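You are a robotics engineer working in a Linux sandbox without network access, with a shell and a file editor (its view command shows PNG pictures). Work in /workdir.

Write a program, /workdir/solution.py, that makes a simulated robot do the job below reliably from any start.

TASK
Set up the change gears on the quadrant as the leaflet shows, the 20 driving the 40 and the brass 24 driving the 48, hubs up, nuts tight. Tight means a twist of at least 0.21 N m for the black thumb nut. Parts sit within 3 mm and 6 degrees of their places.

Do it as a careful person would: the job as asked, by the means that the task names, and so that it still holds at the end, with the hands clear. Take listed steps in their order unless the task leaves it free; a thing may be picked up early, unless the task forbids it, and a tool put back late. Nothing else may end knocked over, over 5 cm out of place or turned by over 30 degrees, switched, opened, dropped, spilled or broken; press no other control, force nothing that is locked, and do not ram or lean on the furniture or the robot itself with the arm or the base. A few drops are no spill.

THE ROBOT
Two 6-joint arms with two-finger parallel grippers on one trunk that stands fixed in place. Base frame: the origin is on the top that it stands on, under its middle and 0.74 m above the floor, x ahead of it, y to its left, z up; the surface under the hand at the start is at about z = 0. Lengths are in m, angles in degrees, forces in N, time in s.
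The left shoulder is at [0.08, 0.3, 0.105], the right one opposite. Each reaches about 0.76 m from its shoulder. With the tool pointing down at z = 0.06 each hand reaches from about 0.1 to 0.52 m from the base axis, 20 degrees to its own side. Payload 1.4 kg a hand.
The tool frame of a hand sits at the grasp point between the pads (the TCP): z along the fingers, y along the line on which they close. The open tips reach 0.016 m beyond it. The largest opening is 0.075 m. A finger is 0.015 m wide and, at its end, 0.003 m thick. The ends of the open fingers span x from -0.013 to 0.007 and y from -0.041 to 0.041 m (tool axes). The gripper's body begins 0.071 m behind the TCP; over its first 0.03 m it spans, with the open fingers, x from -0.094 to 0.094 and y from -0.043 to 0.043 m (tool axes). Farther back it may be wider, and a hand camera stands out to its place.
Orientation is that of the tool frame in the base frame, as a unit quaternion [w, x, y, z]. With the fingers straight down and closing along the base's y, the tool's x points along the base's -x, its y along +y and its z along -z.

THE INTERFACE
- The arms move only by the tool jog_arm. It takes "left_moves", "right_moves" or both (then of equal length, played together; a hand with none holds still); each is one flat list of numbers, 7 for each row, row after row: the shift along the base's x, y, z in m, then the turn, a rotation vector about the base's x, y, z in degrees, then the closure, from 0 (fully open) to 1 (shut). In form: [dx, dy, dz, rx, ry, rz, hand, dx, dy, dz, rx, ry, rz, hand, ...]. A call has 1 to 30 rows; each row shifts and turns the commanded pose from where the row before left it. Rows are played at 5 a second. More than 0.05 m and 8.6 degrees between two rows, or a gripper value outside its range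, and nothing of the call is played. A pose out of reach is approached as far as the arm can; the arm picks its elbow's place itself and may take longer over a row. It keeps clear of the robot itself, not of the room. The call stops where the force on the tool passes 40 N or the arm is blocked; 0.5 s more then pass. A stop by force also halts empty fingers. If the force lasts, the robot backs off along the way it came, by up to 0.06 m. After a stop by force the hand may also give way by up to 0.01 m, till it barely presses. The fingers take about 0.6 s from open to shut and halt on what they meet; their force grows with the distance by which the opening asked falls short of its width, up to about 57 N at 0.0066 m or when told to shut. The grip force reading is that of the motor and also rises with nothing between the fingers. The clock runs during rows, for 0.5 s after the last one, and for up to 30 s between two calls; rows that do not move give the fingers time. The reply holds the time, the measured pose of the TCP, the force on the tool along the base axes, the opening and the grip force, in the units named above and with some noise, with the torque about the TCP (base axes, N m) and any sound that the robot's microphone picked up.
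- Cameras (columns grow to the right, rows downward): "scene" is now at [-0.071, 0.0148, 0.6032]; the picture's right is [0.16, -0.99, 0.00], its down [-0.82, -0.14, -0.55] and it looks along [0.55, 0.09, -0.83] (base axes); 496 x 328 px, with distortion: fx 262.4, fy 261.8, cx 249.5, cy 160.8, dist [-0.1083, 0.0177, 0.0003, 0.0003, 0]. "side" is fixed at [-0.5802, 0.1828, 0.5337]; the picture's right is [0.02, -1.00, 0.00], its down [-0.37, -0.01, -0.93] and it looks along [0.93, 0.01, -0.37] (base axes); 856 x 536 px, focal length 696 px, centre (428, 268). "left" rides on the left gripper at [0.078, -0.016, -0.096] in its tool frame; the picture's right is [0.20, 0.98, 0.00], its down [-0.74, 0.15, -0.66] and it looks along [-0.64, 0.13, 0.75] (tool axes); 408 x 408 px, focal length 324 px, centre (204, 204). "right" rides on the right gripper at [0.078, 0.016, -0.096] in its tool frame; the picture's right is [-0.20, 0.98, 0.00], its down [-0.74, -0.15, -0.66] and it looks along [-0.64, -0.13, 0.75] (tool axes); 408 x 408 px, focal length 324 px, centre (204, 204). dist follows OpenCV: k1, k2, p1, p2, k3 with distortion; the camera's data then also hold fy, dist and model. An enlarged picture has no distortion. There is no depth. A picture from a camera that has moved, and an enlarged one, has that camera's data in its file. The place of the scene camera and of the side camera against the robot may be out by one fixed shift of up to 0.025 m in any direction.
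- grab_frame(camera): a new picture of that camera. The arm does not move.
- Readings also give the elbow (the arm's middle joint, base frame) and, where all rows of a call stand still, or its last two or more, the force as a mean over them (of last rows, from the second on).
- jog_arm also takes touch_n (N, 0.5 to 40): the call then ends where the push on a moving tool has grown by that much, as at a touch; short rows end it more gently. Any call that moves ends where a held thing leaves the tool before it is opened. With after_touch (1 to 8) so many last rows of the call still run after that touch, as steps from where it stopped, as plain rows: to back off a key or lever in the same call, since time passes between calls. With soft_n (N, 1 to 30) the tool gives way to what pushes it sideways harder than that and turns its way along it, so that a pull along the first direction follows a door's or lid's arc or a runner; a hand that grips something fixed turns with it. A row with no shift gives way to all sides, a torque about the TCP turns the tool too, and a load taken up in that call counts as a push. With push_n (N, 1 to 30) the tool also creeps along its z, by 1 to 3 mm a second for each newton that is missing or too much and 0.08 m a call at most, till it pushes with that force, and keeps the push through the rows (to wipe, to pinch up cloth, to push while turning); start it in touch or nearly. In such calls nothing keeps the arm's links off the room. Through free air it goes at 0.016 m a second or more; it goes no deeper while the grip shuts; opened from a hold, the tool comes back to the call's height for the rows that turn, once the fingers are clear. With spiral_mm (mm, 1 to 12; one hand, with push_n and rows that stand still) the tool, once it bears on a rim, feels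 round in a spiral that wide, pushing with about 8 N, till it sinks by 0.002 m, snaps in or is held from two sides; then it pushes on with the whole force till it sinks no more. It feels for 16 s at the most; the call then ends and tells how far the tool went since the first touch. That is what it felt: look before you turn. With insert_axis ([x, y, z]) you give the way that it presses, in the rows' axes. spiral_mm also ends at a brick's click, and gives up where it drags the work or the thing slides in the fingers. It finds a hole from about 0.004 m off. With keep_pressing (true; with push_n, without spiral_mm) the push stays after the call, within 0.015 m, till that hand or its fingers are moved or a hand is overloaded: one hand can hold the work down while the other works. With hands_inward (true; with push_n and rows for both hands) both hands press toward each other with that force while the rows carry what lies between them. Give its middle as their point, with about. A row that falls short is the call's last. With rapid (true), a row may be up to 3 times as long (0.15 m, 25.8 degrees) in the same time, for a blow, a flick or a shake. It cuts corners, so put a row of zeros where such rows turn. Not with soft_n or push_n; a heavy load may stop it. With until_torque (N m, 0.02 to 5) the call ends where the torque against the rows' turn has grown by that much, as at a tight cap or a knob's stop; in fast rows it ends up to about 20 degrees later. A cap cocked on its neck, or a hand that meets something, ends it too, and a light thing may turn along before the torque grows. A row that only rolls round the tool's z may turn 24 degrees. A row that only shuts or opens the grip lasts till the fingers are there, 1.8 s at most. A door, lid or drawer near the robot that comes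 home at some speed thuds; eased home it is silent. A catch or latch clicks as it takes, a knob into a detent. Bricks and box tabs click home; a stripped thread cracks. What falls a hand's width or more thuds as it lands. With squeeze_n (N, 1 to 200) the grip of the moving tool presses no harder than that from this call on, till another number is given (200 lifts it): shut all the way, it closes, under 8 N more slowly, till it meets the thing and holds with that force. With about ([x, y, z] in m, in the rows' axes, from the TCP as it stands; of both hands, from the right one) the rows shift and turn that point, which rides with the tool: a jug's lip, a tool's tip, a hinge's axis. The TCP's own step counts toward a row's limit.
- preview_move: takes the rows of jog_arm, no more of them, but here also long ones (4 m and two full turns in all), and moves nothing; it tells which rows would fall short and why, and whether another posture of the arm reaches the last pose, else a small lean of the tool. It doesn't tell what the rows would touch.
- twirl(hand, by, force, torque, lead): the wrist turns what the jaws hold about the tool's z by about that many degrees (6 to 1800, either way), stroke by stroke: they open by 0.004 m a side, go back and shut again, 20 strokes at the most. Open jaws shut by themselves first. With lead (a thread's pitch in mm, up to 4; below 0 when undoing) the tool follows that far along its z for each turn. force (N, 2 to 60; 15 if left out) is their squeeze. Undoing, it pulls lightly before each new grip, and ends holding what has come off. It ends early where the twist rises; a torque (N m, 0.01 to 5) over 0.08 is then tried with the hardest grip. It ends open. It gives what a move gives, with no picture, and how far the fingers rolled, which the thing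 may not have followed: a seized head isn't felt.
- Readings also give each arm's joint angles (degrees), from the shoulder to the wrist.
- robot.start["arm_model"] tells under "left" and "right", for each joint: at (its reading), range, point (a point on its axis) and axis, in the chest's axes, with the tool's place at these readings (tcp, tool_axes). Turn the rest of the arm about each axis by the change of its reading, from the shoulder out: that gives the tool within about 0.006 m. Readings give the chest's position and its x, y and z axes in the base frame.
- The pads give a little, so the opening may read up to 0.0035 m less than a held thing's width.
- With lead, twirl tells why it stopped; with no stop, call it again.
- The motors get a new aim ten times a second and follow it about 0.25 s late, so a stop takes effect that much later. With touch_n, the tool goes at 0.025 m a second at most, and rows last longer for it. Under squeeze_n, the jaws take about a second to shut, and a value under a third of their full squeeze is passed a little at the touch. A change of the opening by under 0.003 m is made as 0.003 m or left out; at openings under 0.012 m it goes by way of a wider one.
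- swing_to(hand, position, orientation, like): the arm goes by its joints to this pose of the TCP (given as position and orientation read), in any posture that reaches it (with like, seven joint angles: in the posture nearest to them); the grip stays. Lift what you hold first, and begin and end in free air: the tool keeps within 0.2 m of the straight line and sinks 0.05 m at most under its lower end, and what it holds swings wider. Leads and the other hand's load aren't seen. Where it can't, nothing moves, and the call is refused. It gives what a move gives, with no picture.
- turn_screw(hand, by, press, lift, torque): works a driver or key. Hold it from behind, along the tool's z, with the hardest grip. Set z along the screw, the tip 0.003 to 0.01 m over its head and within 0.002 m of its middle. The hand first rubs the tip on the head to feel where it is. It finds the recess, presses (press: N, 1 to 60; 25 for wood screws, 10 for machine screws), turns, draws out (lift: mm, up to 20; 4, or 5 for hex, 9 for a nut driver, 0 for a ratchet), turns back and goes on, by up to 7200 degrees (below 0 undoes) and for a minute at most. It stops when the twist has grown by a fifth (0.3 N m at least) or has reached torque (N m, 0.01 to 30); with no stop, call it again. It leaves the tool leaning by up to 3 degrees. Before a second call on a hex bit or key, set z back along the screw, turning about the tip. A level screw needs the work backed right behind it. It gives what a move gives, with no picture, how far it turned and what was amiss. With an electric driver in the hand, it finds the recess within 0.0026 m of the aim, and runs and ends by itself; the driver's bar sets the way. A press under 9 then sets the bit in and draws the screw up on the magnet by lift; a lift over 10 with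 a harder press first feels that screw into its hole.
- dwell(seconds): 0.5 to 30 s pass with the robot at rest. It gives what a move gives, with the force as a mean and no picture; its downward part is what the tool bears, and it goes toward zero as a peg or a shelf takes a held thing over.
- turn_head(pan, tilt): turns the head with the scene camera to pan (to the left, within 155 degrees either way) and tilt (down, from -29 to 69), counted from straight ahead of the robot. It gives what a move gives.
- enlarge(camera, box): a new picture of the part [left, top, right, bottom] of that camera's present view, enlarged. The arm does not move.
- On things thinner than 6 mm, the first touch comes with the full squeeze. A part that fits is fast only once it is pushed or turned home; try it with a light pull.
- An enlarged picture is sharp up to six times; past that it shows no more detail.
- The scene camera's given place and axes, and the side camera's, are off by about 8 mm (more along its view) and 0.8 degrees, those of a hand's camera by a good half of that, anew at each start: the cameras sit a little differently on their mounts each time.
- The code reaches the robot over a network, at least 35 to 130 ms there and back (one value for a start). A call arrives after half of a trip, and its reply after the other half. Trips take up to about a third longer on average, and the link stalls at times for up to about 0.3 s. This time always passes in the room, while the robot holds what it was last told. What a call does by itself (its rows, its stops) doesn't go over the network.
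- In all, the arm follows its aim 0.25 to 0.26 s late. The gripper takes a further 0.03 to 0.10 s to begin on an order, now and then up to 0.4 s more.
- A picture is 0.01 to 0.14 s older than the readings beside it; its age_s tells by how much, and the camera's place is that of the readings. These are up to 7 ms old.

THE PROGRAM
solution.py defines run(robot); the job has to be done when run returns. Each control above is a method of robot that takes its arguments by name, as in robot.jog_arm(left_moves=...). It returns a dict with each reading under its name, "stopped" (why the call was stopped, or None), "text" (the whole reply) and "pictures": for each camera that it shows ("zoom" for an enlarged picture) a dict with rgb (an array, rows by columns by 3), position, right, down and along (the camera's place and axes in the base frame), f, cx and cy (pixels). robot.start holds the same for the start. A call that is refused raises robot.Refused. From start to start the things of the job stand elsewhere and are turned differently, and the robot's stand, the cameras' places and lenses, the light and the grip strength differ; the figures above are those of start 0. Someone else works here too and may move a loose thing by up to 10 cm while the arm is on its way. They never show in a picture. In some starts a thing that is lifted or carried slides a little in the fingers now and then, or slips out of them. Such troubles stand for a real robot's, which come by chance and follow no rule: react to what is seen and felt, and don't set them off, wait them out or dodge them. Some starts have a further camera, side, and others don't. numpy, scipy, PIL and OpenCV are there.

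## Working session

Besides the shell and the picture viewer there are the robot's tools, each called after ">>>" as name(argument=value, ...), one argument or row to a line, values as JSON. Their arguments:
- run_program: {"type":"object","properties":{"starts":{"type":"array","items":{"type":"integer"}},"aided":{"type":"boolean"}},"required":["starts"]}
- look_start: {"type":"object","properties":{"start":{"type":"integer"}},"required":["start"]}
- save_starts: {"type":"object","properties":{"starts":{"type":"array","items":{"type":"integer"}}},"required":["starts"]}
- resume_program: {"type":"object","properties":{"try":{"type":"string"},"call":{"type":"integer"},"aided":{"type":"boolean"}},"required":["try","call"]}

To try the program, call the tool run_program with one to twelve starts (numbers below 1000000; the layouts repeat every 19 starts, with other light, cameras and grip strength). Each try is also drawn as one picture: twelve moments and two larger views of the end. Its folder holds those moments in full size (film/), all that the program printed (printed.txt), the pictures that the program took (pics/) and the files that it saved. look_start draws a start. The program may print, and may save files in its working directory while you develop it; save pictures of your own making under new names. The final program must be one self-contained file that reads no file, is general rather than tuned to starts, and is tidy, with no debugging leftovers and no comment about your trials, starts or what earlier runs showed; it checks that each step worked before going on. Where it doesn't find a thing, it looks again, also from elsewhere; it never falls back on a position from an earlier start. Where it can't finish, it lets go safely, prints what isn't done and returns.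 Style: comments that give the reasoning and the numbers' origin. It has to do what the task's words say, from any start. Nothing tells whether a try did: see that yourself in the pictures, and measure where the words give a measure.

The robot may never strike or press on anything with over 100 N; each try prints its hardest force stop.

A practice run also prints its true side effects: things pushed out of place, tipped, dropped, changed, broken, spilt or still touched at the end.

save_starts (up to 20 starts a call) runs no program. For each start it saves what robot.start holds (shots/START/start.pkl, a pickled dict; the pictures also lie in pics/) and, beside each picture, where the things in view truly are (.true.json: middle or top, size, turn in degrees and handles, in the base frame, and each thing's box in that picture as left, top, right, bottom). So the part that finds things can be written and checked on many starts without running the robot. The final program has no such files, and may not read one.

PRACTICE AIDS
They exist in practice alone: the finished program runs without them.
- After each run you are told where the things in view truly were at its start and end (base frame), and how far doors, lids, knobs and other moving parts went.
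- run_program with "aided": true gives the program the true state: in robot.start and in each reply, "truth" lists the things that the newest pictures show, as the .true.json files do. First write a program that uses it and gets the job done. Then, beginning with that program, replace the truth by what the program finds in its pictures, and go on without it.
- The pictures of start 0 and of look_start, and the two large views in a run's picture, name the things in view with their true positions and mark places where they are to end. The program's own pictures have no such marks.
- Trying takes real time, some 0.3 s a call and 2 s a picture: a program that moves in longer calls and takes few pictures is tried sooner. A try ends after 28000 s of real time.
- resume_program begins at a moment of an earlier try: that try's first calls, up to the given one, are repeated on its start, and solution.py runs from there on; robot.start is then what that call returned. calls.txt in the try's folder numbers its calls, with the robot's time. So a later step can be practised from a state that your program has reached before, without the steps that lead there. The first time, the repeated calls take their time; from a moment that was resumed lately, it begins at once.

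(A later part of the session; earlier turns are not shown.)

```bash
cd /workdir && cat src/e_arm.py src/f_bench.py
```

```text
# ---------------------------------------------------------------------------
# The arms
# ---------------------------------------------------------------------------

FULL_OPENING = 75.0
# Friction leaves each joint about this far behind its command, as measured in small steps.
SLACK = np.radians([0.2, 0.35, 0.2, 0.2, 0.2, 0.25])
# Doubt about the six joint zeros, the place of the arm's base, and the camera's seat on the hand.
ERROR_SIGMA = np.r_[np.full(6, 1.5 * DEG), 15, 15, 3, 3.5, 3.5, 4.5, np.full(3, 0.4 * DEG)]

# Balls (x, y, z, radius) that fill the hand, in the tool's frame; a finger's y is from its face.
FINGER_BALLS = np.array([(x, y, z, radius) for xs, y, z, radius in [
    ((3.5, -4), 1.3, 10.2, 2.3), ((3, -5, -12), 2.2, 3, 3), ((2, -8, -18), 3, -6, 4), ((1, -12, -25), 4, -17, 5.5),
    ((-1, -18, -36), 7, -31, 8.5), ((-4, -25, -48), 10, -46, 12), ((-8, -40, -72), 12, -60, 16)] for x in xs])
BODY_BALLS = np.array([(x, y, -80, 22) for x in (-74, -44, -14) for y in (-24, 0, 24)]
                      + [(-44, 0, z, 32) for z in (-115, -145, -175)] + [(25, 0, -100, 14), (55, 0, -100, 14)])


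class Arm:
    """One arm. Its postures q are the joint angles as read, which errors turns into true poses."""

    def __init__(self, robot, side):
        self.robot, self.side = robot, side
        sign = 1 if side == "left" else -1
        self.origin = np.array([60.0, 300.0 * sign, 105.1])
        # The camera's right, down and along in the tool's frame. The two hands are mirror images.
        axes = np.array([[0.2028 * sign, 0.9792, 0], [-0.7386, 0.1527 * sign, -0.6566],
                         [-0.6429, 0.1335 * sign, 0.7542]])
        self.given_mount = pose(Rotation.from_matrix(axes.T).as_matrix(), (78.1, -16.4 * sign, -97))
        self.errors = self.expected_errors = np.zeros(15)
        self.calibrated = False
        self.trim = np.eye(4)  # takes out what errors leave over, near where the camera last measured it
        self.sights = []  # (posture or None for the own fingers, known pose, its pose before the camera, weight)
        self.lag = np.zeros(6)  # where in its slack each joint stands
        self.closure, self.held = 0.0, None  # held is a Thing in the tool's frame
        self.width = 0.0  # the opening with which the fingers took hold of it
        self.read(robot.start)

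    def read(self, reply):
        w, x, y, z = reply[self.side + "_orientation"]
        place = 1000 * np.array(reply[self.side + "_position"]) - self.origin
        self.q = joints(pose(Rotation.from_quat([x, y, z, w]).as_matrix(), place))
        self.opening = 1000 * reply[self.side + "_opening"]
        self.reply = reply

    # -- the model ----------------------------------------------------------

    def tool(self, q=None, errors=None):
        q, errors = self.q if q is None else q, self.errors if errors is None else errors
        return self.trim @ moved(links(q + errors[:6])[3], self.origin + errors[6:9])

    def mount(self, errors=None):
        errors = self.errors if errors is None else errors
        return moved(self.given_mount, errors[9:12], errors[12:])

    def posture(self, T):
        return joints(moved(inv(self.trim) @ T, -self.origin - self.errors[6:9])) - self.errors[:6]

    def true_up(self, view, found, true):
        """Corrects the arm's idea of itself, and the view, so that what was found lies where it truly is."""
        self.trim, view.T = true @ inv(found) @ self.trim, true @ inv(found) @ view.T

    def heading(self, place):
        return np.arctan2(place[1] - self.origin[1], place[0] - self.origin[0])

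    def grips(self):
        """Whether the fingers still hold what they took. A gear's hub is only 3 mm wider than a washer."""
        return abs(self.opening - self.width) < 2

    def in_hand(self, T=None):
        """The held thing in the world."""
        return Thing(self.held.shape, (self.tool() if T is None else T) @ self.held.T, self.held.turned)

    def balls(self, q, opening, held=None):
        """Balls that fill the arm, its hand and what it holds."""
        elbow, end, wrist, T = links(q + self.errors[:6])
        hand = [BODY_BALLS, [(*apply(self.mount(), (0, 0, -12)), 19)]]
        hand += [(FINGER_BALLS + (0, opening / 2, 0, 0)) * (1, side, 1, 1) for side in (-1, 1)]
        if held:
            hand += [np.insert(apply(held.T, circle(held.shape.radius - 4, 4)[::5, :3]), 3, 4, axis=1)]
        hand = np.vstack(hand)
        arm = [(*apply(wrist, (-45, 0, 0)), 36), (*end, 45), (*(2 * end + elbow) / 3, 45),
               (*(end + 2 * elbow) / 3, 50), (*elbow, 55), (*elbow * 0.6, 42)]
        balls = np.vstack([np.c_[apply(T, hand[:, :3]), hand[:, 3]], arm])
        return np.c_[apply(self.trim, balls[:, :3] + self.origin + self.errors[6:9]), balls[:, 3]]

    def learn(self, known, view, fit, own=False):
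        """Fits errors to all sights so far. known is the true pose of what fit found in view."""
        turn = np.kron(np.eye(2), view.T[:3, :3].T)
        # Play in the gears adds about 0.4 mm and 0.1 degrees that no fixed error explains.
        doubt = turn @ fit.covariance @ turn.T + np.diag(np.repeat([0.2 if own else 0.4, 0.1 * DEG], 3) ** 2)
        sureness = np.linalg.cholesky(np.linalg.inv(doubt)).T
        self.sights.append((None if own else self.q, known, inv(view.T) @ fit.T, sureness))

        def misses(x):
            rows = [x - self.expected_errors / ERROR_SIGMA]
            for q, T, seen, weight in self.sights:
                camera = self.mount(x * ERROR_SIGMA)
                miss = weight @ offset(seen, inv(camera if q is None else self.tool(q, x * ERROR_SIGMA) @ camera) @ T)
                rows.append(miss / (1 + miss @ miss / 25) ** 0.4)  # a wrong sight counts for little
            return np.concatenate(rows)

        self.errors = least_squares(misses, self.errors / ERROR_SIGMA, method="lm").x * ERROR_SIGMA

    # -- seeing -------------------------------------------------------------

    def finger_hulls(self):
        return [np.array(finger(FINGER_BACK + FINGER_FRONT + FINGER_ROOT, side, self.opening)) for side in (-1, 1)]

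    def look(self, points=None):
        """A view from the hand with the fingers covered, enlarged to the points if there are any."""
        T = self.tool() @ self.mount()
        if points is None:
            picture = self.robot.grab_frame(camera=self.side)["pictures"][self.side]
        else:
            picture = zoom_in(self.robot, self.side, View(self.robot.start["pictures"][self.side], T), points)
        view = View(picture, T)
        view.cover([apply(self.tool(), hull) for hull in self.finger_hulls()])
        return view

    def study_fingers(self):
        """Finds the camera's seat on the hand from the outline of the fingers."""
        view = View(self.robot.grab_frame(camera=self.side)["pictures"][self.side], self.mount())
        outline = [line(*finger(FINGER_BACK[::-1] + FINGER_FRONT, side, self.opening)) for side in (-1, 1)]
        sigma = np.array([6, 6, 6, 0.005, 0.005, 0.005])
        fit = locate(view, [Thing(Shape("fingers", marks=outline), np.eye(4), True)], np.eye(4), sigma)
        if fit.share > 0.3:
            self.learn(np.eye(4), view, fit, own=True)

    # -- moving -------------------------------------------------------------

    def moves(self, postures):
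        """The rows to the postures, 30 to a call. Rows add up, so they are counted from where the arm is."""
        poses = [links(q)[3] for q in (self.q, *postures)]
        rows = [np.r_[offset(A, B) * np.repeat([0.001, 1 / DEG], 3), self.closure] for A, B in zip(poses, poses[1:])]
        return [{self.side + "_moves": np.concatenate(rows[k:k + 30]).tolist()} for k in range(0, len(rows), 30)]

    def guarded(self, way):
        """Whether the robot's guard against meeting itself would stop the arm on its way through the postures."""
        steps = np.vstack([np.linspace(a, b, 30 // len(way) + 1)[1:] for a, b in zip((self.q, *way), way)])
        return "would meet" in self.robot.preview_move(**self.moves(steps)[0])["text"]

    def play(self, postures, **options):
        for k, moves in enumerate(self.moves(postures)):
            # Rows that follow a call which has fallen short would lead astray.
            if k and np.linalg.norm(offset(self.tool(), self.tool(postures[30 * k - 1])) * np.repeat([1, 250], 3)) > 50:
                raise Trouble(f"the {self.side} arm fell short of its way")
            self.read(self.robot.jog_arm(**moves, **options))
            if self.reply["stopped"]:
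                self.lag[:] = 0
                if "until_torque" in options:
                    return
                raise Trouble(f"the {self.side} arm {self.reply['stopped']}")
        self.lag = np.clip(self.lag + postures[-1] - self.q, -SLACK, SLACK)

    def follow(self, postures, pace=30.0):
        """Goes through the postures, starting and ending gently, at up to pace mm a row."""
        path = np.array([self.q, *postures])
        # A radian of each joint counts as the lever with which it moves the hand.
        steps = np.linalg.norm(np.diff(path, axis=0) * [750, 750, 520, 330, 280, 260], axis=1)
        length = np.r_[0, np.cumsum(steps + 1e-6)]
        t = np.linspace(0, 1, int(1.5 * length[-1] / pace) + 2)[1:]
        self.play(np.array([np.interp(length[-1] * t * t * (3 - 2 * t), length, angles) for angles in path.T]).T)

    def settle(self, T, within=0.6, tries=6):
        """Small steps until the tool is read at T. A joint that turns back first has its slack taken up."""
        for _ in range(tries):
            miss = offset(self.tool(), T)
            if np.linalg.norm(miss * [1, 1, 1, 50, 50, 50]) < within:
                break
            step = self.posture(T) - self.q
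            worth = np.abs(step) > 0.15 * DEG
            self.follow([self.q + 0.8 * step + 0.5 * worth * (np.sign(step) * SLACK - self.lag)])

    def line_to(self, *corners, pace=10.0):
        """Takes the tool along straight lines through the poses."""
        postures = []
        for start, end in zip((self.tool(), *corners), corners):
            way = offset(start, end)
            count = int(np.linalg.norm(way * [1, 1, 1, 100, 100, 100]) / 8) + 1
            postures += [self.posture(moved(start, *np.split(way * (k + 1) / count, 2))) for k in range(count)]
        self.follow(postures, pace)

    def press_down(self, depth):
        """Goes down by depth, or until it is held up. Returns how much of the way is left."""
        # The shoulder's slack has to be taken up first; past that the arm pushes with about 0.4 N a mm.
        slack = 2 * SLACK[1] * apart(self.tool()[:3, 3], self.origin)
        goal, behind = self.tool()[2, 3] - depth, 0.0
        while behind < slack + 6 and (left := self.tool()[2, 3] - goal) > 0.5:
            step = min(left + 1.5, 5)
            self.line_to(moved(self.tool(), -step * UP), pace=4)
            behind += step - (left - self.tool()[2, 3] + goal)
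        if behind > slack:  # takes the push off again
            self.line_to(moved(self.tool(), (behind - slack) * UP), pace=4)
        return self.tool()[2, 3] - goal

    def turn_about(self, point, angle):
        self.line_to(upright(point, angle) @ inv(upright(point)) @ self.tool(), pace=6)

    def wiggle(self, point, radius, angle):
        """Bears down a little, and takes the point twice round a small circle while turning to and fro."""
        start, t = inv(upright(point)) @ self.tool(), np.linspace(0, 2 * np.pi, 25)[1:]
        swell = np.minimum(1, np.minimum(t, 2 * np.pi - t) / 0.6)
        shifts = np.c_[radius * np.cos(2 * t), radius * np.sin(2 * t), -4 + 0 * t] * swell[:, None]
        self.play([self.posture(upright(point + shift, angle * np.sin(a)) @ start) for shift, a in zip(shifts, t)])

    def twist(self):
        """The clockwise torque in N m that the motors put on what is held, their friction included."""
        return self.reply[self.side + "_wrist_torque"][2]

    def set_fingers(self, opening, **options):
        self.closure = float(np.clip(1 - opening / FULL_OPENING, 0, 1))
        self.play([self.q] * 3, **options)

    def shut_on(self, width, squeeze):
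        """Returns whether the fingers met something that wide. The pads give, so it may read 3.5 mm less."""
        self.set_fingers(0, squeeze_n=squeeze)
        self.width = self.opening
        return width - 5 < self.opening < width + 4.5


def enlarged(robot, camera, box):
    return robot.enlarge(camera=camera, box=[int(v) for v in box])["pictures"]["zoom"]


def zoom_in(robot, camera, view, points):
    """An enlarged picture of the points. view gives the camera's lens and its present pose."""
    u = view.pixels(points)
    # Past six times an enlarged picture shows no more detail.
    size = view.size * np.clip((np.ptp(u, axis=0) / view.size).max(), 1 / 6, 1)
    corner = np.clip((u.min(0) + u.max(0) - size) / 2, 0, view.size - size)
    return enlarged(robot, camera, (*corner, *(corner + size)))


class Obstacles:
    """Things as solids that reach down to the table. Those that end below floor are taken to be 12 mm lower."""

    def __init__(self, things, floor=-np.inf):
        solids = [(inv(T), size) for thing in things for T, *size in thing.solids()]
        self.frames, self.sizes = (np.array(column, float) for column in zip(*solids))
        self.sizes[(self.frames[:, 2, 2] > 0.99) & (self.sizes[:, 4] - self.frames[:, 2, 3] < floor), 4] -= 12

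    def gaps(self, balls):
        """For each solid, its distance from the nearest ball."""
        p = balls[:, :3] @ self.frames[:, :3, :3].transpose(0, 2, 1) + self.frames[:, None, :3, 3]
        side = np.abs(p[..., :2]) - self.sizes[:, None, :2]
        beside = np.linalg.norm(np.maximum(side, 0), axis=2) + np.minimum(side.max(2), 0) - self.sizes[:, None, 2]
        above = p[..., 2] - self.sizes[:, None, 4]
        gap = np.hypot(np.maximum(beside, 0), np.maximum(above, 0)) + np.minimum(np.maximum(beside, above), 0)
        return (gap - balls[:, 3]).min(1)

    def top_at(self, place):
        return next((z for z in range(150) if self.gaps(np.array([[*place[:2], z, 0]])).min() >= 0), np.inf)
# ---------------------------------------------------------------------------
# The bench: what stands where, and how the arms get about
# ---------------------------------------------------------------------------

STOCK = {GEAR_48: 1, GEAR_40: 1, GEAR_32: 1, GEAR_24: 1, GEAR_20: 1, BUSH: 3, SPACER: 2, NUT: 3, WASHER: 3}
PARKED = {"left": np.radians([85, 0, 80, 80, 0, 0]), "right": np.radians([8, -18, 90, 80, 0, 0])}
# The share of the assembly's edges that a true fit bears out: 0.7 when bare, down to 0.3 with all gears on.
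ASSEMBLY_SHARE = 0.27
HEAD_TURNS = [(12, 57), (-25, 62), (45, 57)]  # pan, tilt; the first takes in the whole bench


def given_pose(picture):
    axes = np.array([picture["right"], picture["down"], picture["along"]])
    return pose(Rotation.from_matrix(axes.T).as_matrix(), 1000 * np.array(picture["position"]))


def around(thing, margin):
    points = np.vstack(thing.hulls())
    return np.vstack([points + margin * step for step in (*np.eye(3), *-np.eye(3))])


class Bench:
    """The world's frame is the base frame as the head sees it, set so that the quadrant stands upright."""

    def __init__(self, robot):
        self.robot = robot
        self.left, self.right = Arm(robot, "left"), Arm(robot, "right")
        self.quadrant = self.table = self.strip = None
        self.head_error = np.eye(4)
        self.furniture, self.loose = [], []
        self.drops = []  # the parts that have fallen, each where it was last
        self.doubted = []  # where a fallen part seemed to lie, but no hand could get at it
        self.stacks = {stud: [] for stud in STUDS}

    def assembly(self):
        return quadrant_things(self.quadrant) + [part for stack in self.stacks.values() for part in stack]

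    def robot_things(self, arms):
        """The mast, the arms' feet, and the given arms as posts. The left arm only counts when it is parked."""
        shift = self.left.errors[6:9] * (1, 1, 0)
        things = [Thing(MAST, upright(shift))] + [Thing(ARM_FOOT, upright(shift + (60, y, 0))) for y in (-300, 300)]
        for arm in arms:
            balls = arm.balls(PARKED["left"] if arm is self.left else arm.q, arm.opening)
            slabs = [(upright((x, y, 0)), 0, 0, r, z - r, z + r) for x, y, z, r in balls if r > 8]
            things.append(Thing(Shape("arm", slabs=slabs), np.eye(4)))
        return things

    def movables(self):
        return self.loose + [self.strip] * bool(self.strip)

    def obstacles(self, arm, without=(), also=(), floor=-np.inf):
        things = self.assembly() + self.furniture + self.movables() + list(also)
        things += self.robot_things([self.right if arm is self.left else self.left])
        return Obstacles([thing for thing in things if thing not in without], floor)

    def on_table(self, place, margin=0.0):
        return cv2.pointPolygonTest(self.table, (float(place[0]), float(place[1])), True) > margin

    def believable(self, thing):
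        return sum(apart(thing.middle, place) < 20 for place in self.doubted) < 2

    # -- travelling ---------------------------------------------------------

    def ways_to(self, arm, T, margin):
        """The postures of ways to T: first those that keep the margin, then those that keep half of it."""
        obstacles = self.obstacles(arm, also=[Thing(LAYER, np.eye(4))])

        def gaps(q):
            return obstacles.gaps(arm.balls(q, arm.opening, arm.held))

        def raised(q, angle):
            return q - np.radians([0, angle, 0, 0, 0, 0])

        def tucked(q):
            return np.r_[q[0], np.radians([-12, 80, 80, 0]), q[5]]

        start, goal = arm.q, arm.posture(T)
        # What an end of the way is close to may stay that close.
        wanted = np.minimum(margin, np.minimum(gaps(start), gaps(goal)) - 1)
        ways = [[], [raised(start, 6), raised(goal, 6)], [raised(start, 14), raised(goal, 14)]]
        ways += [[raised(start, a), *map(tucked, middle), raised(goal, b)]
                 for middle in ([start, goal], [(start + goal) / 2], [start], [goal])
                 for a, b in ((8, 8), (0, 8), (8, 0), (0, 0))]
        narrow = []
        for way in ways:
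            path = [start, *way, goal]
            spare = min((gaps(a + (b - a) * t) - wanted).min() for a, b in zip(path, path[1:])
                        for t in np.linspace(0, 1, 2 + int(np.abs(b - a).max() / (2 * DEG))))
            if spare >= 0:
                yield path[1:]
            elif spare > -margin / 2:
                narrow.append((spare, path[1:]))
        yield from (way for _, way in sorted(narrow, key=lambda pair: -pair[0]))

    def reach(self, arm, T, margin=14.0):
        """Takes the tool to T if there is a way. Returns whether there was."""
        if apart(T[:3, 3], arm.tool()[:3, 3]) > 130:
            arm.trim = np.eye(4)
        for way in self.ways_to(arm, T, margin):
            if not arm.guarded(way):
                arm.follow(way)
                return True
        return False

    def travel(self, arm, T):
        if not self.reach(arm, T):
            raise Trouble(f"the {arm.side} arm has no clear way")

    def park(self, arm):
        """The left arm leaves the head's view. The right one only draws in, as a wall may be beside it."""
        self.travel(arm, arm.tool(PARKED[arm.side]))

    # -- the view from the head ---------------------------------------------

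    def head_view(self, pan, tilt):
        self.robot.turn_head(pan=pan, tilt=tilt)
        h, w = self.robot.start["pictures"]["scene"]["rgb"].shape[:2]
        boxes = [(0, 0, w, h)] + [(x, y, x + 0.3 * w, y + 0.3 * h)
                                  for y in np.linspace(0, 0.7 * h, 4) for x in np.linspace(0, 0.7 * w, 4)]
        whole, *tiles = [enlarged(self.robot, "scene", box) for box in boxes]
        return View(stitch(whole, tiles, 3.2), self.head_error @ given_pose(whole))

    def get_bearings(self):
        """Finds the quadrant, the leaflet, the walls and the parts."""
        # Nothing is known yet, so the left hand rises before it swings aside.
        risen = self.left.q - np.radians([0, 14, 0, 0, 0, 0])
        self.left.follow([risen, np.r_[risen[0], PARKED["left"][1:]], PARKED["left"]])
        for pan, tilt in HEAD_TURNS:
            view = self.head_view(pan, tilt)
            fit = find_quadrant(view)
            if fit and fit.share > 0.4:
                break
        else:
            raise Trouble("the quadrant was not found")
        self.quadrant = upright((*fit.T[:2, 3], COLLAR_Z), yaw_of(fit.T))
        self.head_error = self.quadrant @ inv(fit.T)
        view.T = self.head_error @ view.T
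        self.table = find_table(view)
        self.furniture = find_leaflet(view)
        # A wall may rise behind any long edge of the cloth on the far side.
        for a, b in zip(self.table, np.roll(self.table, -1, 0)):
            outwards = np.arctan2(a[0] - b[0], b[1] - a[1])
            if apart(a, b) > 150 and abs(outwards) < 70 * DEG:
                self.furniture.append(Thing(WALL, upright((*a, 0), outwards)))
        self.take_stock(view)

    def take_stock(self, view, afresh=True):
        """Enters the loose things in view; if afresh, in place of those known so far."""
        solid = self.assembly() + self.robot_things([self.left, self.right] if afresh else [])
        for thing in solid + [thing for thing in self.furniture if thing.shape is LEAFLET]:
            view.cover(thing.hulls())

        def on_cloth(place, give):
            return self.on_table(place, 15 - give) and place[0] < 850

        def on_strip(place, give):
            return self.strip and (np.abs(apply(inv(self.strip.T), place)[:2]) < np.array([60, 10]) + give).all()

        earlier = [thing for thing in self.loose if thing.shape in STOCK]
        if afresh:
            self.loose = []
            self.strip = find_strip(view, on_cloth) or self.strip
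        found = [(score + 1, thing) for score, thing in sightings(view, WASHER, on_strip, PEG_SEAT) if score > 0.6]
        for shape in STOCK:
            found += [pair for pair in sightings(view, shape, on_cloth) if pair[0] > 0.55 and shade_fits(view, pair[1])]
        for _, thing in found:
            # An outline does not tell for sure whether a dropped part has landed upright.
            thing.fallen = (any(drop.shape is thing.shape for drop in self.drops)
                            and all(known.fallen or apart(thing.place, known.place) > 20 for known in earlier))
            thing.surveyed = afresh and not thing.fallen
        found = [thing for _, thing in sorted(found, key=lambda pair: -pair[0])
                 if self.believable(thing) and (thing.place[2] > 0 or not on_strip(thing.place, 15))]
        in_use = self.assembly() + [arm.held for arm in (self.left, self.right) if arm.held]
        # A part that this view does not show is taken to be where it was.
        for thing in found + earlier:
            gaps = [apart(thing.place, known.place) - thing.shape.radius - known.shape.radius for known in self.loose]
            count = sum(known.shape is thing.shape for known in self.loose + in_use)
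            if count < STOCK[thing.shape] and min(gaps, default=0) > -6:
                self.loose.append(thing)

    # -- the view from the hands --------------------------------------------

    def viewpoints(self, arm, point, distance, turns, pitches, margin):
        """Clear tool poses from which the camera sees the point from that distance, past the fingers."""
        # That is 30 degrees from the fingers' direction, in the upper half of the picture.
        spot = arm.mount()[:3, 3] * (1, 0.3, 1) + distance * np.array([-np.sin(30 * DEG), 0, np.cos(30 * DEG)])
        obstacles = self.obstacles(arm, also=[Thing(LAYER, np.eye(4))])
        for turn, pitch in itertools.product(turns, pitches):
            R = hand_axes(arm.heading(point) + turn, pitch * DEG)
            q = arm.posture(pose(R, point - R @ spot))
            if joint_margin(q) > 4 * DEG and obstacles.gaps(arm.balls(q, arm.opening)).min() > margin:
                yield arm.tool(q)

    def sight_assembly(self, arm, shift_doubt, turn_doubt, stud="B", hidden=(), without=None):
        """Fits the quadrant and its parts in the hand's view. Returns the view, the stud's frame and the fit."""
        things = [thing for thing in self.assembly() if thing is not without]
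        view = arm.look(np.vstack([around(thing, 6 + 2 * shift_doubt) for thing in things[1:]]))
        for thing in hidden:
            view.cover(thing.hulls())
        T = self.quadrant @ upright(STUDS[stud])
        return view, T, locate(view, things, T, np.repeat([shift_doubt, turn_doubt], 3))

    def calibrate(self, arm):
        """Learns where the hand truly is, from views of the quadrant in very different postures."""
        middle = self.quadrant[:3, 3] + 20 * UP
        arm.set_fingers(FULL_OPENING)
        good = 0
        for turn, pitches in ((0, (25, 35, 45, 55, 65)), (-35, (25, 40, 55)), (-80, (15, 30)), (-45, (55, 45, 65)),
                              (0, (55, 65, 45)), (45, (55, 45, 65)), (80, (15, 30)), (35, (15, 25, 40))):
            # Until the first views are in, the hand may be some centimetres from where it is thought to be.
            margin, *doubts = (35, 25, 2.5 * DEG) if good == 0 else (30, 10, 1.5 * DEG) if good < 3 else (20, 6, DEG)
            if not any(self.reach(arm, post, margin) for distance in (270, 310, 360)
                       for post in self.viewpoints(arm, middle, distance, [turn * DEG], pitches, margin)):
                continue
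            arm.study_fingers()
            view, T, fit = self.sight_assembly(arm, *doubts)
            if fit.share > ASSEMBLY_SHARE:
                arm.learn(T, view, fit)
                good += 1
        if good < 2:
            raise Trouble(f"the {arm.side} hand's camera did not find the quadrant")
        arm.calibrated = True
        if arm is self.left:  # both arms stand on the same base, so they share the error in its place
            self.right.errors = self.right.expected_errors = np.r_[np.zeros(6), arm.errors[6:9], np.zeros(6)]
```

```bash
cd /workdir && cat src/a_geom.py src/b_shapes.py
```

```text
"""Sets up the change gears on the quadrant, as the leaflet shows.

The head's camera finds the quadrant and the loose parts. The arms' readings are off by several
degrees, so the camera on the hand measures each part just before it is gripped, again when it is
in the fingers, and the stud just before the part goes on. All of that is done by fitting the
things' known edges to enlarged pictures. The left hand does the assembling; the right one only
passes over what lies on its side. After each step the stud is inspected. If a step has not
worked, the hands are freed, missing parts are searched for, and the step is tried afresh.
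"""

import itertools

import cv2
import numpy as np
from scipy import ndimage
from scipy.optimize import least_squares
from scipy.spatial import cKDTree
from scipy.spatial.transform import Rotation

DEG = np.pi / 180
UP = np.array([0.0, 0.0, 1.0])


class Trouble(Exception):
    """A step did not work and has to be tried afresh."""


# ---------------------------------------------------------------------------
# Poses: 4 x 4 matrices, lengths in mm, angles in radians
# ---------------------------------------------------------------------------

def rot(vector):
    return cv2.Rodrigues(np.array(vector, float))[0]


def rot_log(R):
    return Rotation.from_matrix(R).as_rotvec()


def pose(R=np.eye(3), p=(0, 0, 0)):
    T = np.eye(4)
    T[:3, :3], T[:3, 3] = R, p
    return T


def inv(T):
    return pose(T[:3, :3].T, -T[:3, :3].T @ T[:3, 3])


def upright(p, yaw=0.0):
    return pose(rot(yaw * UP), p)


def yaw_of(T):
    return np.arctan2(T[1, 0], T[0, 0])


def spun(T, yaw):
    """T turned about its own z to that yaw."""
    return T @ upright((0, 0, 0), yaw - yaw_of(T))


def turn_onto(a, b):
    """The shortest turn that takes the direction a to b."""
    axis = np.cross(a, b)
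    sine = np.linalg.norm(axis)
    return np.arctan2(sine, np.dot(a, b)) * (axis / sine if sine > 1e-9 else np.array([1.0, 0, 0]))


def apply(T, points):
    return np.asarray(points, float) @ T[:3, :3].T + T[:3, 3]


def moved(T, shift=(0, 0, 0), turn=(0, 0, 0)):
    """T shifted, and turned about its own origin, both along the outer axes."""
    return pose(rot(turn) @ T[:3, :3], T[:3, 3] + shift)


def offset(A, B):
    """The shift and the turn with which moved() takes A to B."""
    return np.r_[B[:3, 3] - A[:3, 3], rot_log(B[:3, :3] @ A[:3, :3].T)]


def apart(a, b):
    return np.linalg.norm((np.asarray(a) - b)[:2])


def wrap(angle, period=2 * np.pi):
    return (angle + period / 2) % period - period / 2


def hand_axes(yaw, pitch):
    """Tool axes with the fingers closing level, pointing down and by pitch towards yaw."""
    return rot(yaw * UP) @ rot([0, np.pi - pitch, 0])


# ---------------------------------------------------------------------------
# The arm's links, from robot.start["arm_model"] with all joints turned to zero
# ---------------------------------------------------------------------------

SHOULDER, UPPER_ARM, FOREARM, WRIST = 20.0, 264.0, np.array([-60.0, 0, 245.0]), 74.0
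HAND = np.array([44.0, 0, 166.3])
FOREARM_BEND = np.arctan2(FOREARM[0], FOREARM[2])
# The robot's joint ranges, but the elbow stops short of straight, where the arm cannot be steered.
JOINT_LOW = np.radians([-145, -88, 24, -88, -88, -118])
JOINT_HIGH = np.radians([145, 118, 175, 88, 88, 118])


def links(q):
    """Elbow, forearm's end, the wrist's pose and the tool's pose, from the first joint."""
    R = rot(q[0] * UP)
    shoulder = R[:, 0] * SHOULDER
    R = R @ rot([0, q[1], 0])
    elbow = shoulder + R[:, 2] * UPPER_ARM
    R = R @ rot([0, q[2], 0])
    end = elbow + R @ FOREARM
    R = R @ rot([0, q[3], 0])
    wrist = pose(R, end + R[:, 2] * WRIST)
    R = R @ rot([q[4], 0, 0]) @ rot(q[5] * UP)
    return elbow, end, wrist, pose(R, wrist[:3, 3] + R @ HAND)


def joints(T):
    """The inverse of links(). A pose out of reach gives a straight elbow."""
    wrist = T[:3, 3] - T[:3, :3] @ HAND
    heading = np.arctan2(wrist[1], wrist[0])
    M = rot(-heading * UP) @ T[:3, :3]
    pitch = np.arctan2(M[0, 2], M[2, 2]) % (2 * np.pi)
    out = np.hypot(wrist[0], wrist[1]) - SHOULDER - WRIST * np.sin(pitch)
    up = wrist[2] - WRIST * np.cos(pitch)
    a, b = UPPER_ARM, np.linalg.norm(FOREARM)
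    bend = np.arccos(np.clip((out ** 2 + up ** 2 - a * a - b * b) / (2 * a * b), -1, 1))
    shoulder = np.arctan2(out, up) - np.arctan2(b * np.sin(bend), a + b * np.cos(bend))
    elbow = bend - FOREARM_BEND
    return np.array([heading, shoulder, elbow, pitch - shoulder - elbow,
                     -np.arcsin(np.clip(M[1, 2], -1, 1)), np.arctan2(M[1, 0], M[1, 1])])


def joint_margin(q):
    return min((q - JOINT_LOW).min(), (JOINT_HIGH - q).min())


# ---------------------------------------------------------------------------
# What the things look like. All sizes were measured in enlarged pictures.
# ---------------------------------------------------------------------------

SPACING = 1.5  # between the points that stand for an edge


def circle(radius, z, x=0.0, y=0.0):
    """Edge points, one row each: the place and the edge's direction."""
    a = np.linspace(0, 2 * np.pi, max(12, round(2 * np.pi * radius / SPACING)), endpoint=False)
    c, s = np.cos(a), np.sin(a)
    return np.c_[x + radius * c, y + radius * s, z + 0 * a, -s, c, 0 * a]


def line(*corners, spacing=SPACING):
    """Edge points along straight lines from corner to corner."""
    rows = []
    for a, b in zip(np.array(corners, float), np.array(corners[1:], float)):
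        length = np.linalg.norm(b - a)
        count = max(1, round(length / spacing))
        rows += [np.r_[a + (b - a) * (k + 0.5) / count, (b - a) / length] for k in range(count)]
    return np.array(rows)


def place_edges(T, edges):
    return np.c_[apply(T, edges[:, :3]), edges[:, 3:] @ T[:3, :3].T]


class Shape:
    """A turned part, standing on z = 0.

    rings (radius, z) are its circular edges and walls (radius, from z, to z) its outlines.
    underside are the rings that only show from below or from a low angle.
    tubes (inner radius, outer radius, from z, to z) fill it, and hide what is behind them.
    marks are the edges that depend on how it is turned; the key or keyway is along +x.
    slabs (pose, half length, half width, radius added all round, from z, to z) fill what is not round.
    """

    def __init__(self, name, rings=(), underside=(), walls=(), tubes=(), marks=(), slabs=(), colour="grey", teeth=0,
                 width=0.0, grip_z=0.0, waist=(0.0, 0.0), squeeze=25):
        self.name, self.walls, self.tubes, self.colour, self.teeth = name, walls, tubes, colour, teeth
        self.rings, self.underside = (np.vstack([np.empty((0, 6))] + [circle(*ring) for ring in group])
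                                      for group in (rings, underside))
        self.marks = np.vstack([np.empty((0, 6)), *marks])
        self.solids = [(np.eye(4), 0, 0, *tube[1:]) for tube in tubes] + list(slabs)
        self.radius = max([np.hypot(*solid[1:3]) + solid[3] for solid in self.solids], default=0)
        self.height = max([solid[5] for solid in self.solids], default=0)
        self.hulls = []  # point sets whose convex hulls fill it
        for T, x, y, radius, low, high in self.solids:
            points = np.vstack([circle(max(radius, 1), z)[:, :3] for z in (low, high)])
            self.hulls.append(apply(T, points + np.sign(points) * [x, y, 0]))
        # Where it is gripped: the width there, the height of the finger tips, the force in N.
        self.width, self.grip_z, self.squeeze = width, grip_z, squeeze
        self.waist = waist  # for a part that has fallen over: the width there, and where along its axis that is


# The keyway's mouth, and the foot of its 1 mm chamfer.
KEYWAY = np.vstack([line((9.6, 4, 20), (13.1, 4, 20), (13.1, -4, 20), (9.6, -4, 20), spacing=0.8),
                    line((9, 3, 19), (12.1, 3, 19), (12.1, -3, 19), (9, -3, 19), spacing=0.8)])
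KEY = np.vstack([line((11.9, y, 5), (11.9, y, 37.5), (9.1, y, 40.3)) for y in (-2.27, 2.27)]
                + [line((x, -2.2, z), (x, 2.2, z), spacing=0.7) for x, z in ((11.9, 37.5), (9.1, 40.3))])
TEETH_TOP = 11.0


def tooth_edges(count):
    """The teeth seen on the gear's face. Module 2: the pitch radius in mm is the tooth count."""
    flank = [(count - 2.2, 1.7), (count, 1.25), (count + 1.85, 0.55)]
    corners = flank + [(x, -y) for x, y in flank[::-1]]
    tooth = line(*[(x, y, TEETH_TOP - 0.25) for x, y in corners], spacing=3)
    root = np.array([[count - 2.7, 0, TEETH_TOP - 0.25, 0, 1, 0]])
    pitch = 2 * np.pi / count
    tooth = np.vstack([tooth, place_edges(upright((0, 0, 0), pitch / 2), root)])
    return np.vstack([place_edges(upright((0, 0, 0), k * pitch), tooth) for k in range(count)])


def gear(count, colour="grey"):
    return Shape(f"{count}-tooth gear",
                 rings=[(15.4, TEETH_TOP), (15.4, 19.55), (14.95, 20), (10.25, 20), (9.25, 19)],
                 underside=[(10.25, 0), (9.25, 1)], walls=[(15.4, 12, 19)],
                 tubes=[(9.25, count + 2, 0, TEETH_TOP - 0.3), (9.25, 15.4, 0, 19), (10.25, 14.95, 19, 20)],
                 marks=[tooth_edges(count)], colour=colour, teeth=count,
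                 width=31, grip_z=TEETH_TOP + 1.5, waist=(2 * count + 3.5, 6), squeeze=50 if count > 30 else 35)


GEAR_20, GEAR_24, GEAR_32, GEAR_40, GEAR_48 = gear(20), gear(24, "warm"), gear(32), gear(40), gear(48)
BUSH = Shape("bush", rings=[(13, 0.5), (13, 3.6), (9.05, 4), (9, 43.1), (8.2, 44), (7.2, 44), (6.2, 43)],
             walls=[(9, 6, 42)], tubes=[(6.2, 13, 0, 3.6), (6.2, 9, 0, 43), (7.2, 8.2, 43, 44)],
             underside=[(12.5, 0), (7.2, 0), (6.2, 1)], marks=[KEY], colour="warm", width=18, grip_z=20,
             waist=(18, 28))
SPACER = Shape("spacer", rings=[(16, 0.45), (16, 19.55), (15.55, 20), (10.25, 20), (9.25, 19)],
               walls=[(16, 1, 19)], tubes=[(9.25, 16, 0, 19), (10.25, 15.55, 19, 20)],
               underside=[(15.55, 0), (10.25, 0), (9.25, 1)], marks=[KEYWAY], colour="red", width=32, grip_z=6,
               waist=(32, 11))
WASHER = Shape("washer", rings=[(14, 0.4), (14, 4.6), (13.6, 5), (4.96, 5), (4.34, 4.4)],
               tubes=[(4.34, 14, 0, 4.4), (4.96, 13.6, 4.4, 5)], underside=[(13.6, 0), (4.96, 0), (4.34, 0.6)],
               width=28, grip_z=0.8, waist=(28, 2.5))
NUT = Shape("nut", rings=[(13.8, 6.8), (13.8, 17.3), (13.2, 18), (5.2, 18), (4.2, 17)],
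            underside=[(13.2, 6), (8.25, 6), (8.1, 0), (5.2, 0), (4.2, 1)], walls=[(13.9, 8, 16.5), (8.25, 0.5, 6)],
            tubes=[(4.2, 8.25, 0, 6.8), (4.2, 13.8, 6.8, 17), (5.2, 13.2, 17, 18)],
            width=28, grip_z=6.5, waist=(28, 12))
REVERSIBLE = (SPACER, WASHER)  # the same at both ends
PEG_SEAT = 20.0  # a washer on the peg strip lies this high

# A stud stands on its collar: a 12 mm shaft, then an M8 thread.
SHOULDER_Z, STUD_TOP = 44.0, 60.6
STUD = Shape("stud", rings=[(15, -0.55), (6.1, 0), (6.1, SHOULDER_Z), (2.9, STUD_TOP)],
             walls=[(6, 2, 42), (3.85, 47, 58)],
             tubes=[(0, 15, -4, -0.6), (0, 6, 0, SHOULDER_Z), (0, 3.85, SHOULDER_Z, 59.5), (0, 2.9, 59.5, STUD_TOP)])

# The quadrant's frame has its origin on the collar of the middle stud.
COLLAR_Z = 35.0  # above the table
STUDS = {"A": (60.4, 0.0, 0.0), "B": (0.0, 0.0, 0.0), "C": (-64.53, -32.82, 0.0)}
PLATE_Z = -4.1
PLATE_CORNERS = [(60.4, 0, 24), (0, 0, 30), (-64.53, -32.82, 30), (11.55, -42.45, 23.8)]  # x, y, radius


def plate_edges():
    """The outline of the quadrant's plate, which wraps its four round corners, and the hole in it."""
    corners = np.vstack([circle(r, PLATE_Z, x, y) for x, y, r in PLATE_CORNERS])[:, :2]
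    hull = cv2.convexHull(corners.astype(np.float32))[:, 0]
    outline = line(*[(x, y, PLATE_Z) for x, y in (*hull, hull[0])])
    return np.vstack([outline[::2], circle(12.7, PLATE_Z, *PLATE_CORNERS[3][:2])])


PLATE = Shape("plate", marks=[plate_edges()],
              slabs=[(upright((x, y, 0)), 0, 0, radius, -16, PLATE_Z) for x, y, radius in PLATE_CORNERS]
              + [(upright((-2, -16.4, 0), 14.7 * DEG), 40, 9, 26, -16, PLATE_Z),
                 (upright((-4.5, 0, 0), 14.7 * DEG), 65, 50, 0, -COLLAR_Z, -26)])  # the last is its foot
STRIP = Shape("peg strip", slabs=[(np.eye(4), 70, 22, 0, 0, PEG_SEAT)], colour="warm")
# The leaflet's frame is at the middle of its lower edge, with x pointing behind it. It rises at 62 degrees;
# a steeper slab keeps the bulky wrist, whose outline is only known roughly, away from its top.
LEAFLET_WIDTH = 420
LEAFLET = Shape("leaflet", slabs=[(upright((96, 0, 0)), 96, LEAFLET_WIDTH / 2, 0, 0, 5)] + [
    (pose(rot([0, -slope * DEG, 0])) @ upright((150, 0, 0)), 150, LEAFLET_WIDTH / 2, 0, -5, 0) for slope in (62, 66)])

# The robot's own mast, which leans back by 11 degrees, and the foot of an arm.
MAST = Shape("mast", tubes=[(0, 52, 0, 55), (0, 42, 0, 110)],
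             slabs=[(pose(rot([0, -11 * DEG, 0]), (0, 0, 90)), 0, 0, 24, 0, 350)])
ARM_FOOT = Shape("arm's foot", tubes=[(0, 55, 0, 150)], slabs=[(np.eye(4), 38, 102, 0, 0, 5)])
WALL = Shape("wall", slabs=[(upright((500, 0, 0)), 500, 2000, 0, 0, 2000)])
UNKNOWN = Shape("unknown thing", tubes=[(0, 50, 0, 44)])
# Hands travel above the tallest loose part, wherever someone may have put it.
LAYER = Shape("loose parts", slabs=[(np.eye(4), 2000, 2000, 0, 0, 44)])

# The fingers in the tool's frame, with y counted from the gripping face.
TIP_Z, TIP_X, TIP_BACK = 12.5, 5.8, -6.2
FINGER_BACK = [(TIP_BACK, 0, TIP_Z), (-10.1, 0, 8.5), (-20.5, 0, -4), (-35.3, 0, -25)]
FINGER_FRONT = [(TIP_X, 0, TIP_Z), (TIP_X, 2.5, TIP_Z), (TIP_X, 4.9, 0), (TIP_X, 7.5, -15)]
FINGER_ROOT = [(TIP_X, 0, -60), (TIP_X, 25, -60), (-70, 0, -55), (-70, 25, -60)]


def finger(points, side, opening):
    return [(x, side * (y + opening / 2), z) for x, y, z in points]


class Thing:
    """A shape at a pose. Its marks count only when it is known how it is turned."""

    def __init__(self, shape, T, turned=False):
        self.shape, self.T, self.turned = shape, T, turned
        self.surveyed = False  # whether the head measured its place, together with its neighbours'
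        self.fallen = False  # whether it may be tilted or lie on something; of a held part, whether its pose is lost
        self.relays = 0  # how often it was moved nearer

    @property
    def place(self):
        return self.T[:3, 3]

    @property
    def middle(self):
        return apply(self.T, UP * self.shape.height / 2)

    @property
    def bottom(self):
        return np.vstack(self.hulls())[:, 2].min()

    @property
    def toppled(self):
        """Whether it has to be gripped from the side. A large gear is taken by its hub even when it leans far."""
        return self.T[2, 2] < np.cos((75 if self.shape.radius > 30 else 40) * DEG)

    @property
    def width(self):
        return self.shape.waist[0] if self.toppled else self.shape.width

    def solids(self):
        """Its solids in the world. A fallen part counts as the upright cylinder round it."""
        if not self.fallen:
            return [(self.T @ T, *size) for T, *size in self.shape.solids]
        points = np.vstack(self.hulls()) - self.middle
        return [(upright(self.middle), 0, 0, np.hypot(*points.T[:2]).max(), points[:, 2].min(), points[:, 2].max())]

    def edges(self, eye):
        x, y, z = apply(inv(self.T), eye)
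        rows = [self.shape.rings] + [self.shape.underside] * int(z < 0.6 * np.hypot(x, y))
        if self.turned:  # teeth show on whichever face is towards the eye
            rows.append(self.shape.marks * (1, 1, z > 0 or not self.shape.teeth, 1, 1, 1))
        for radius, low, high in self.shape.walls:
            for side in (-1, 1):
                a = np.arctan2(y, x) + side * np.arccos(min(1, radius / np.hypot(x, y)))
                rows.append(line(*[(radius * np.cos(a), radius * np.sin(a), z) for z in (low, high)]))
        return place_edges(self.T, np.vstack(rows))

    def hides(self, points, eye):
        """Whether the ray from each point to the eye runs through one of the tubes."""
        start = apply(inv(self.T), points)
        ray = apply(inv(self.T), eye) - start
        ray[np.abs(ray) < 1e-9] = 1e-9
        nearest = -(start[:, :2] * ray[:, :2]).sum(1) / (ray[:, :2] ** 2).sum(1)
        hidden = np.zeros(len(points), bool)
        for inner, outer, low, high in self.shape.tubes:
            a, b = np.sort(np.clip([(z - start[:, 2]) / ray[:, 2] for z in (low + 0.05, high - 0.05)], 0, 1), 0)
            r = [np.hypot(*(start[:, :2] + t[:, None] * ray[:, :2]).T) for t in (a, b, np.clip(nearest, a, b))]
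            hidden |= (b > a) & (r[2] < outer - 0.05) & (np.maximum(r[0], r[1]) > inner + 0.05)
        return hidden

    def hulls(self):
        return [apply(self.T, points) for points in self.shape.hulls]


def resting(shape, turn):
    """The pose of a part that is turned so, with its middle over the origin and its lowest point on the table."""
    thing = Thing(shape, pose(rot(turn)))
    return moved(thing.T, -np.r_[thing.middle[:2], thing.bottom])


def visible_edges(things, eye, others=()):
    edges = np.vstack([thing.edges(eye) for thing in things])
    for thing in (*things, *others):
        edges = edges[~thing.hides(edges[:, :3], eye)]
    return edges
```

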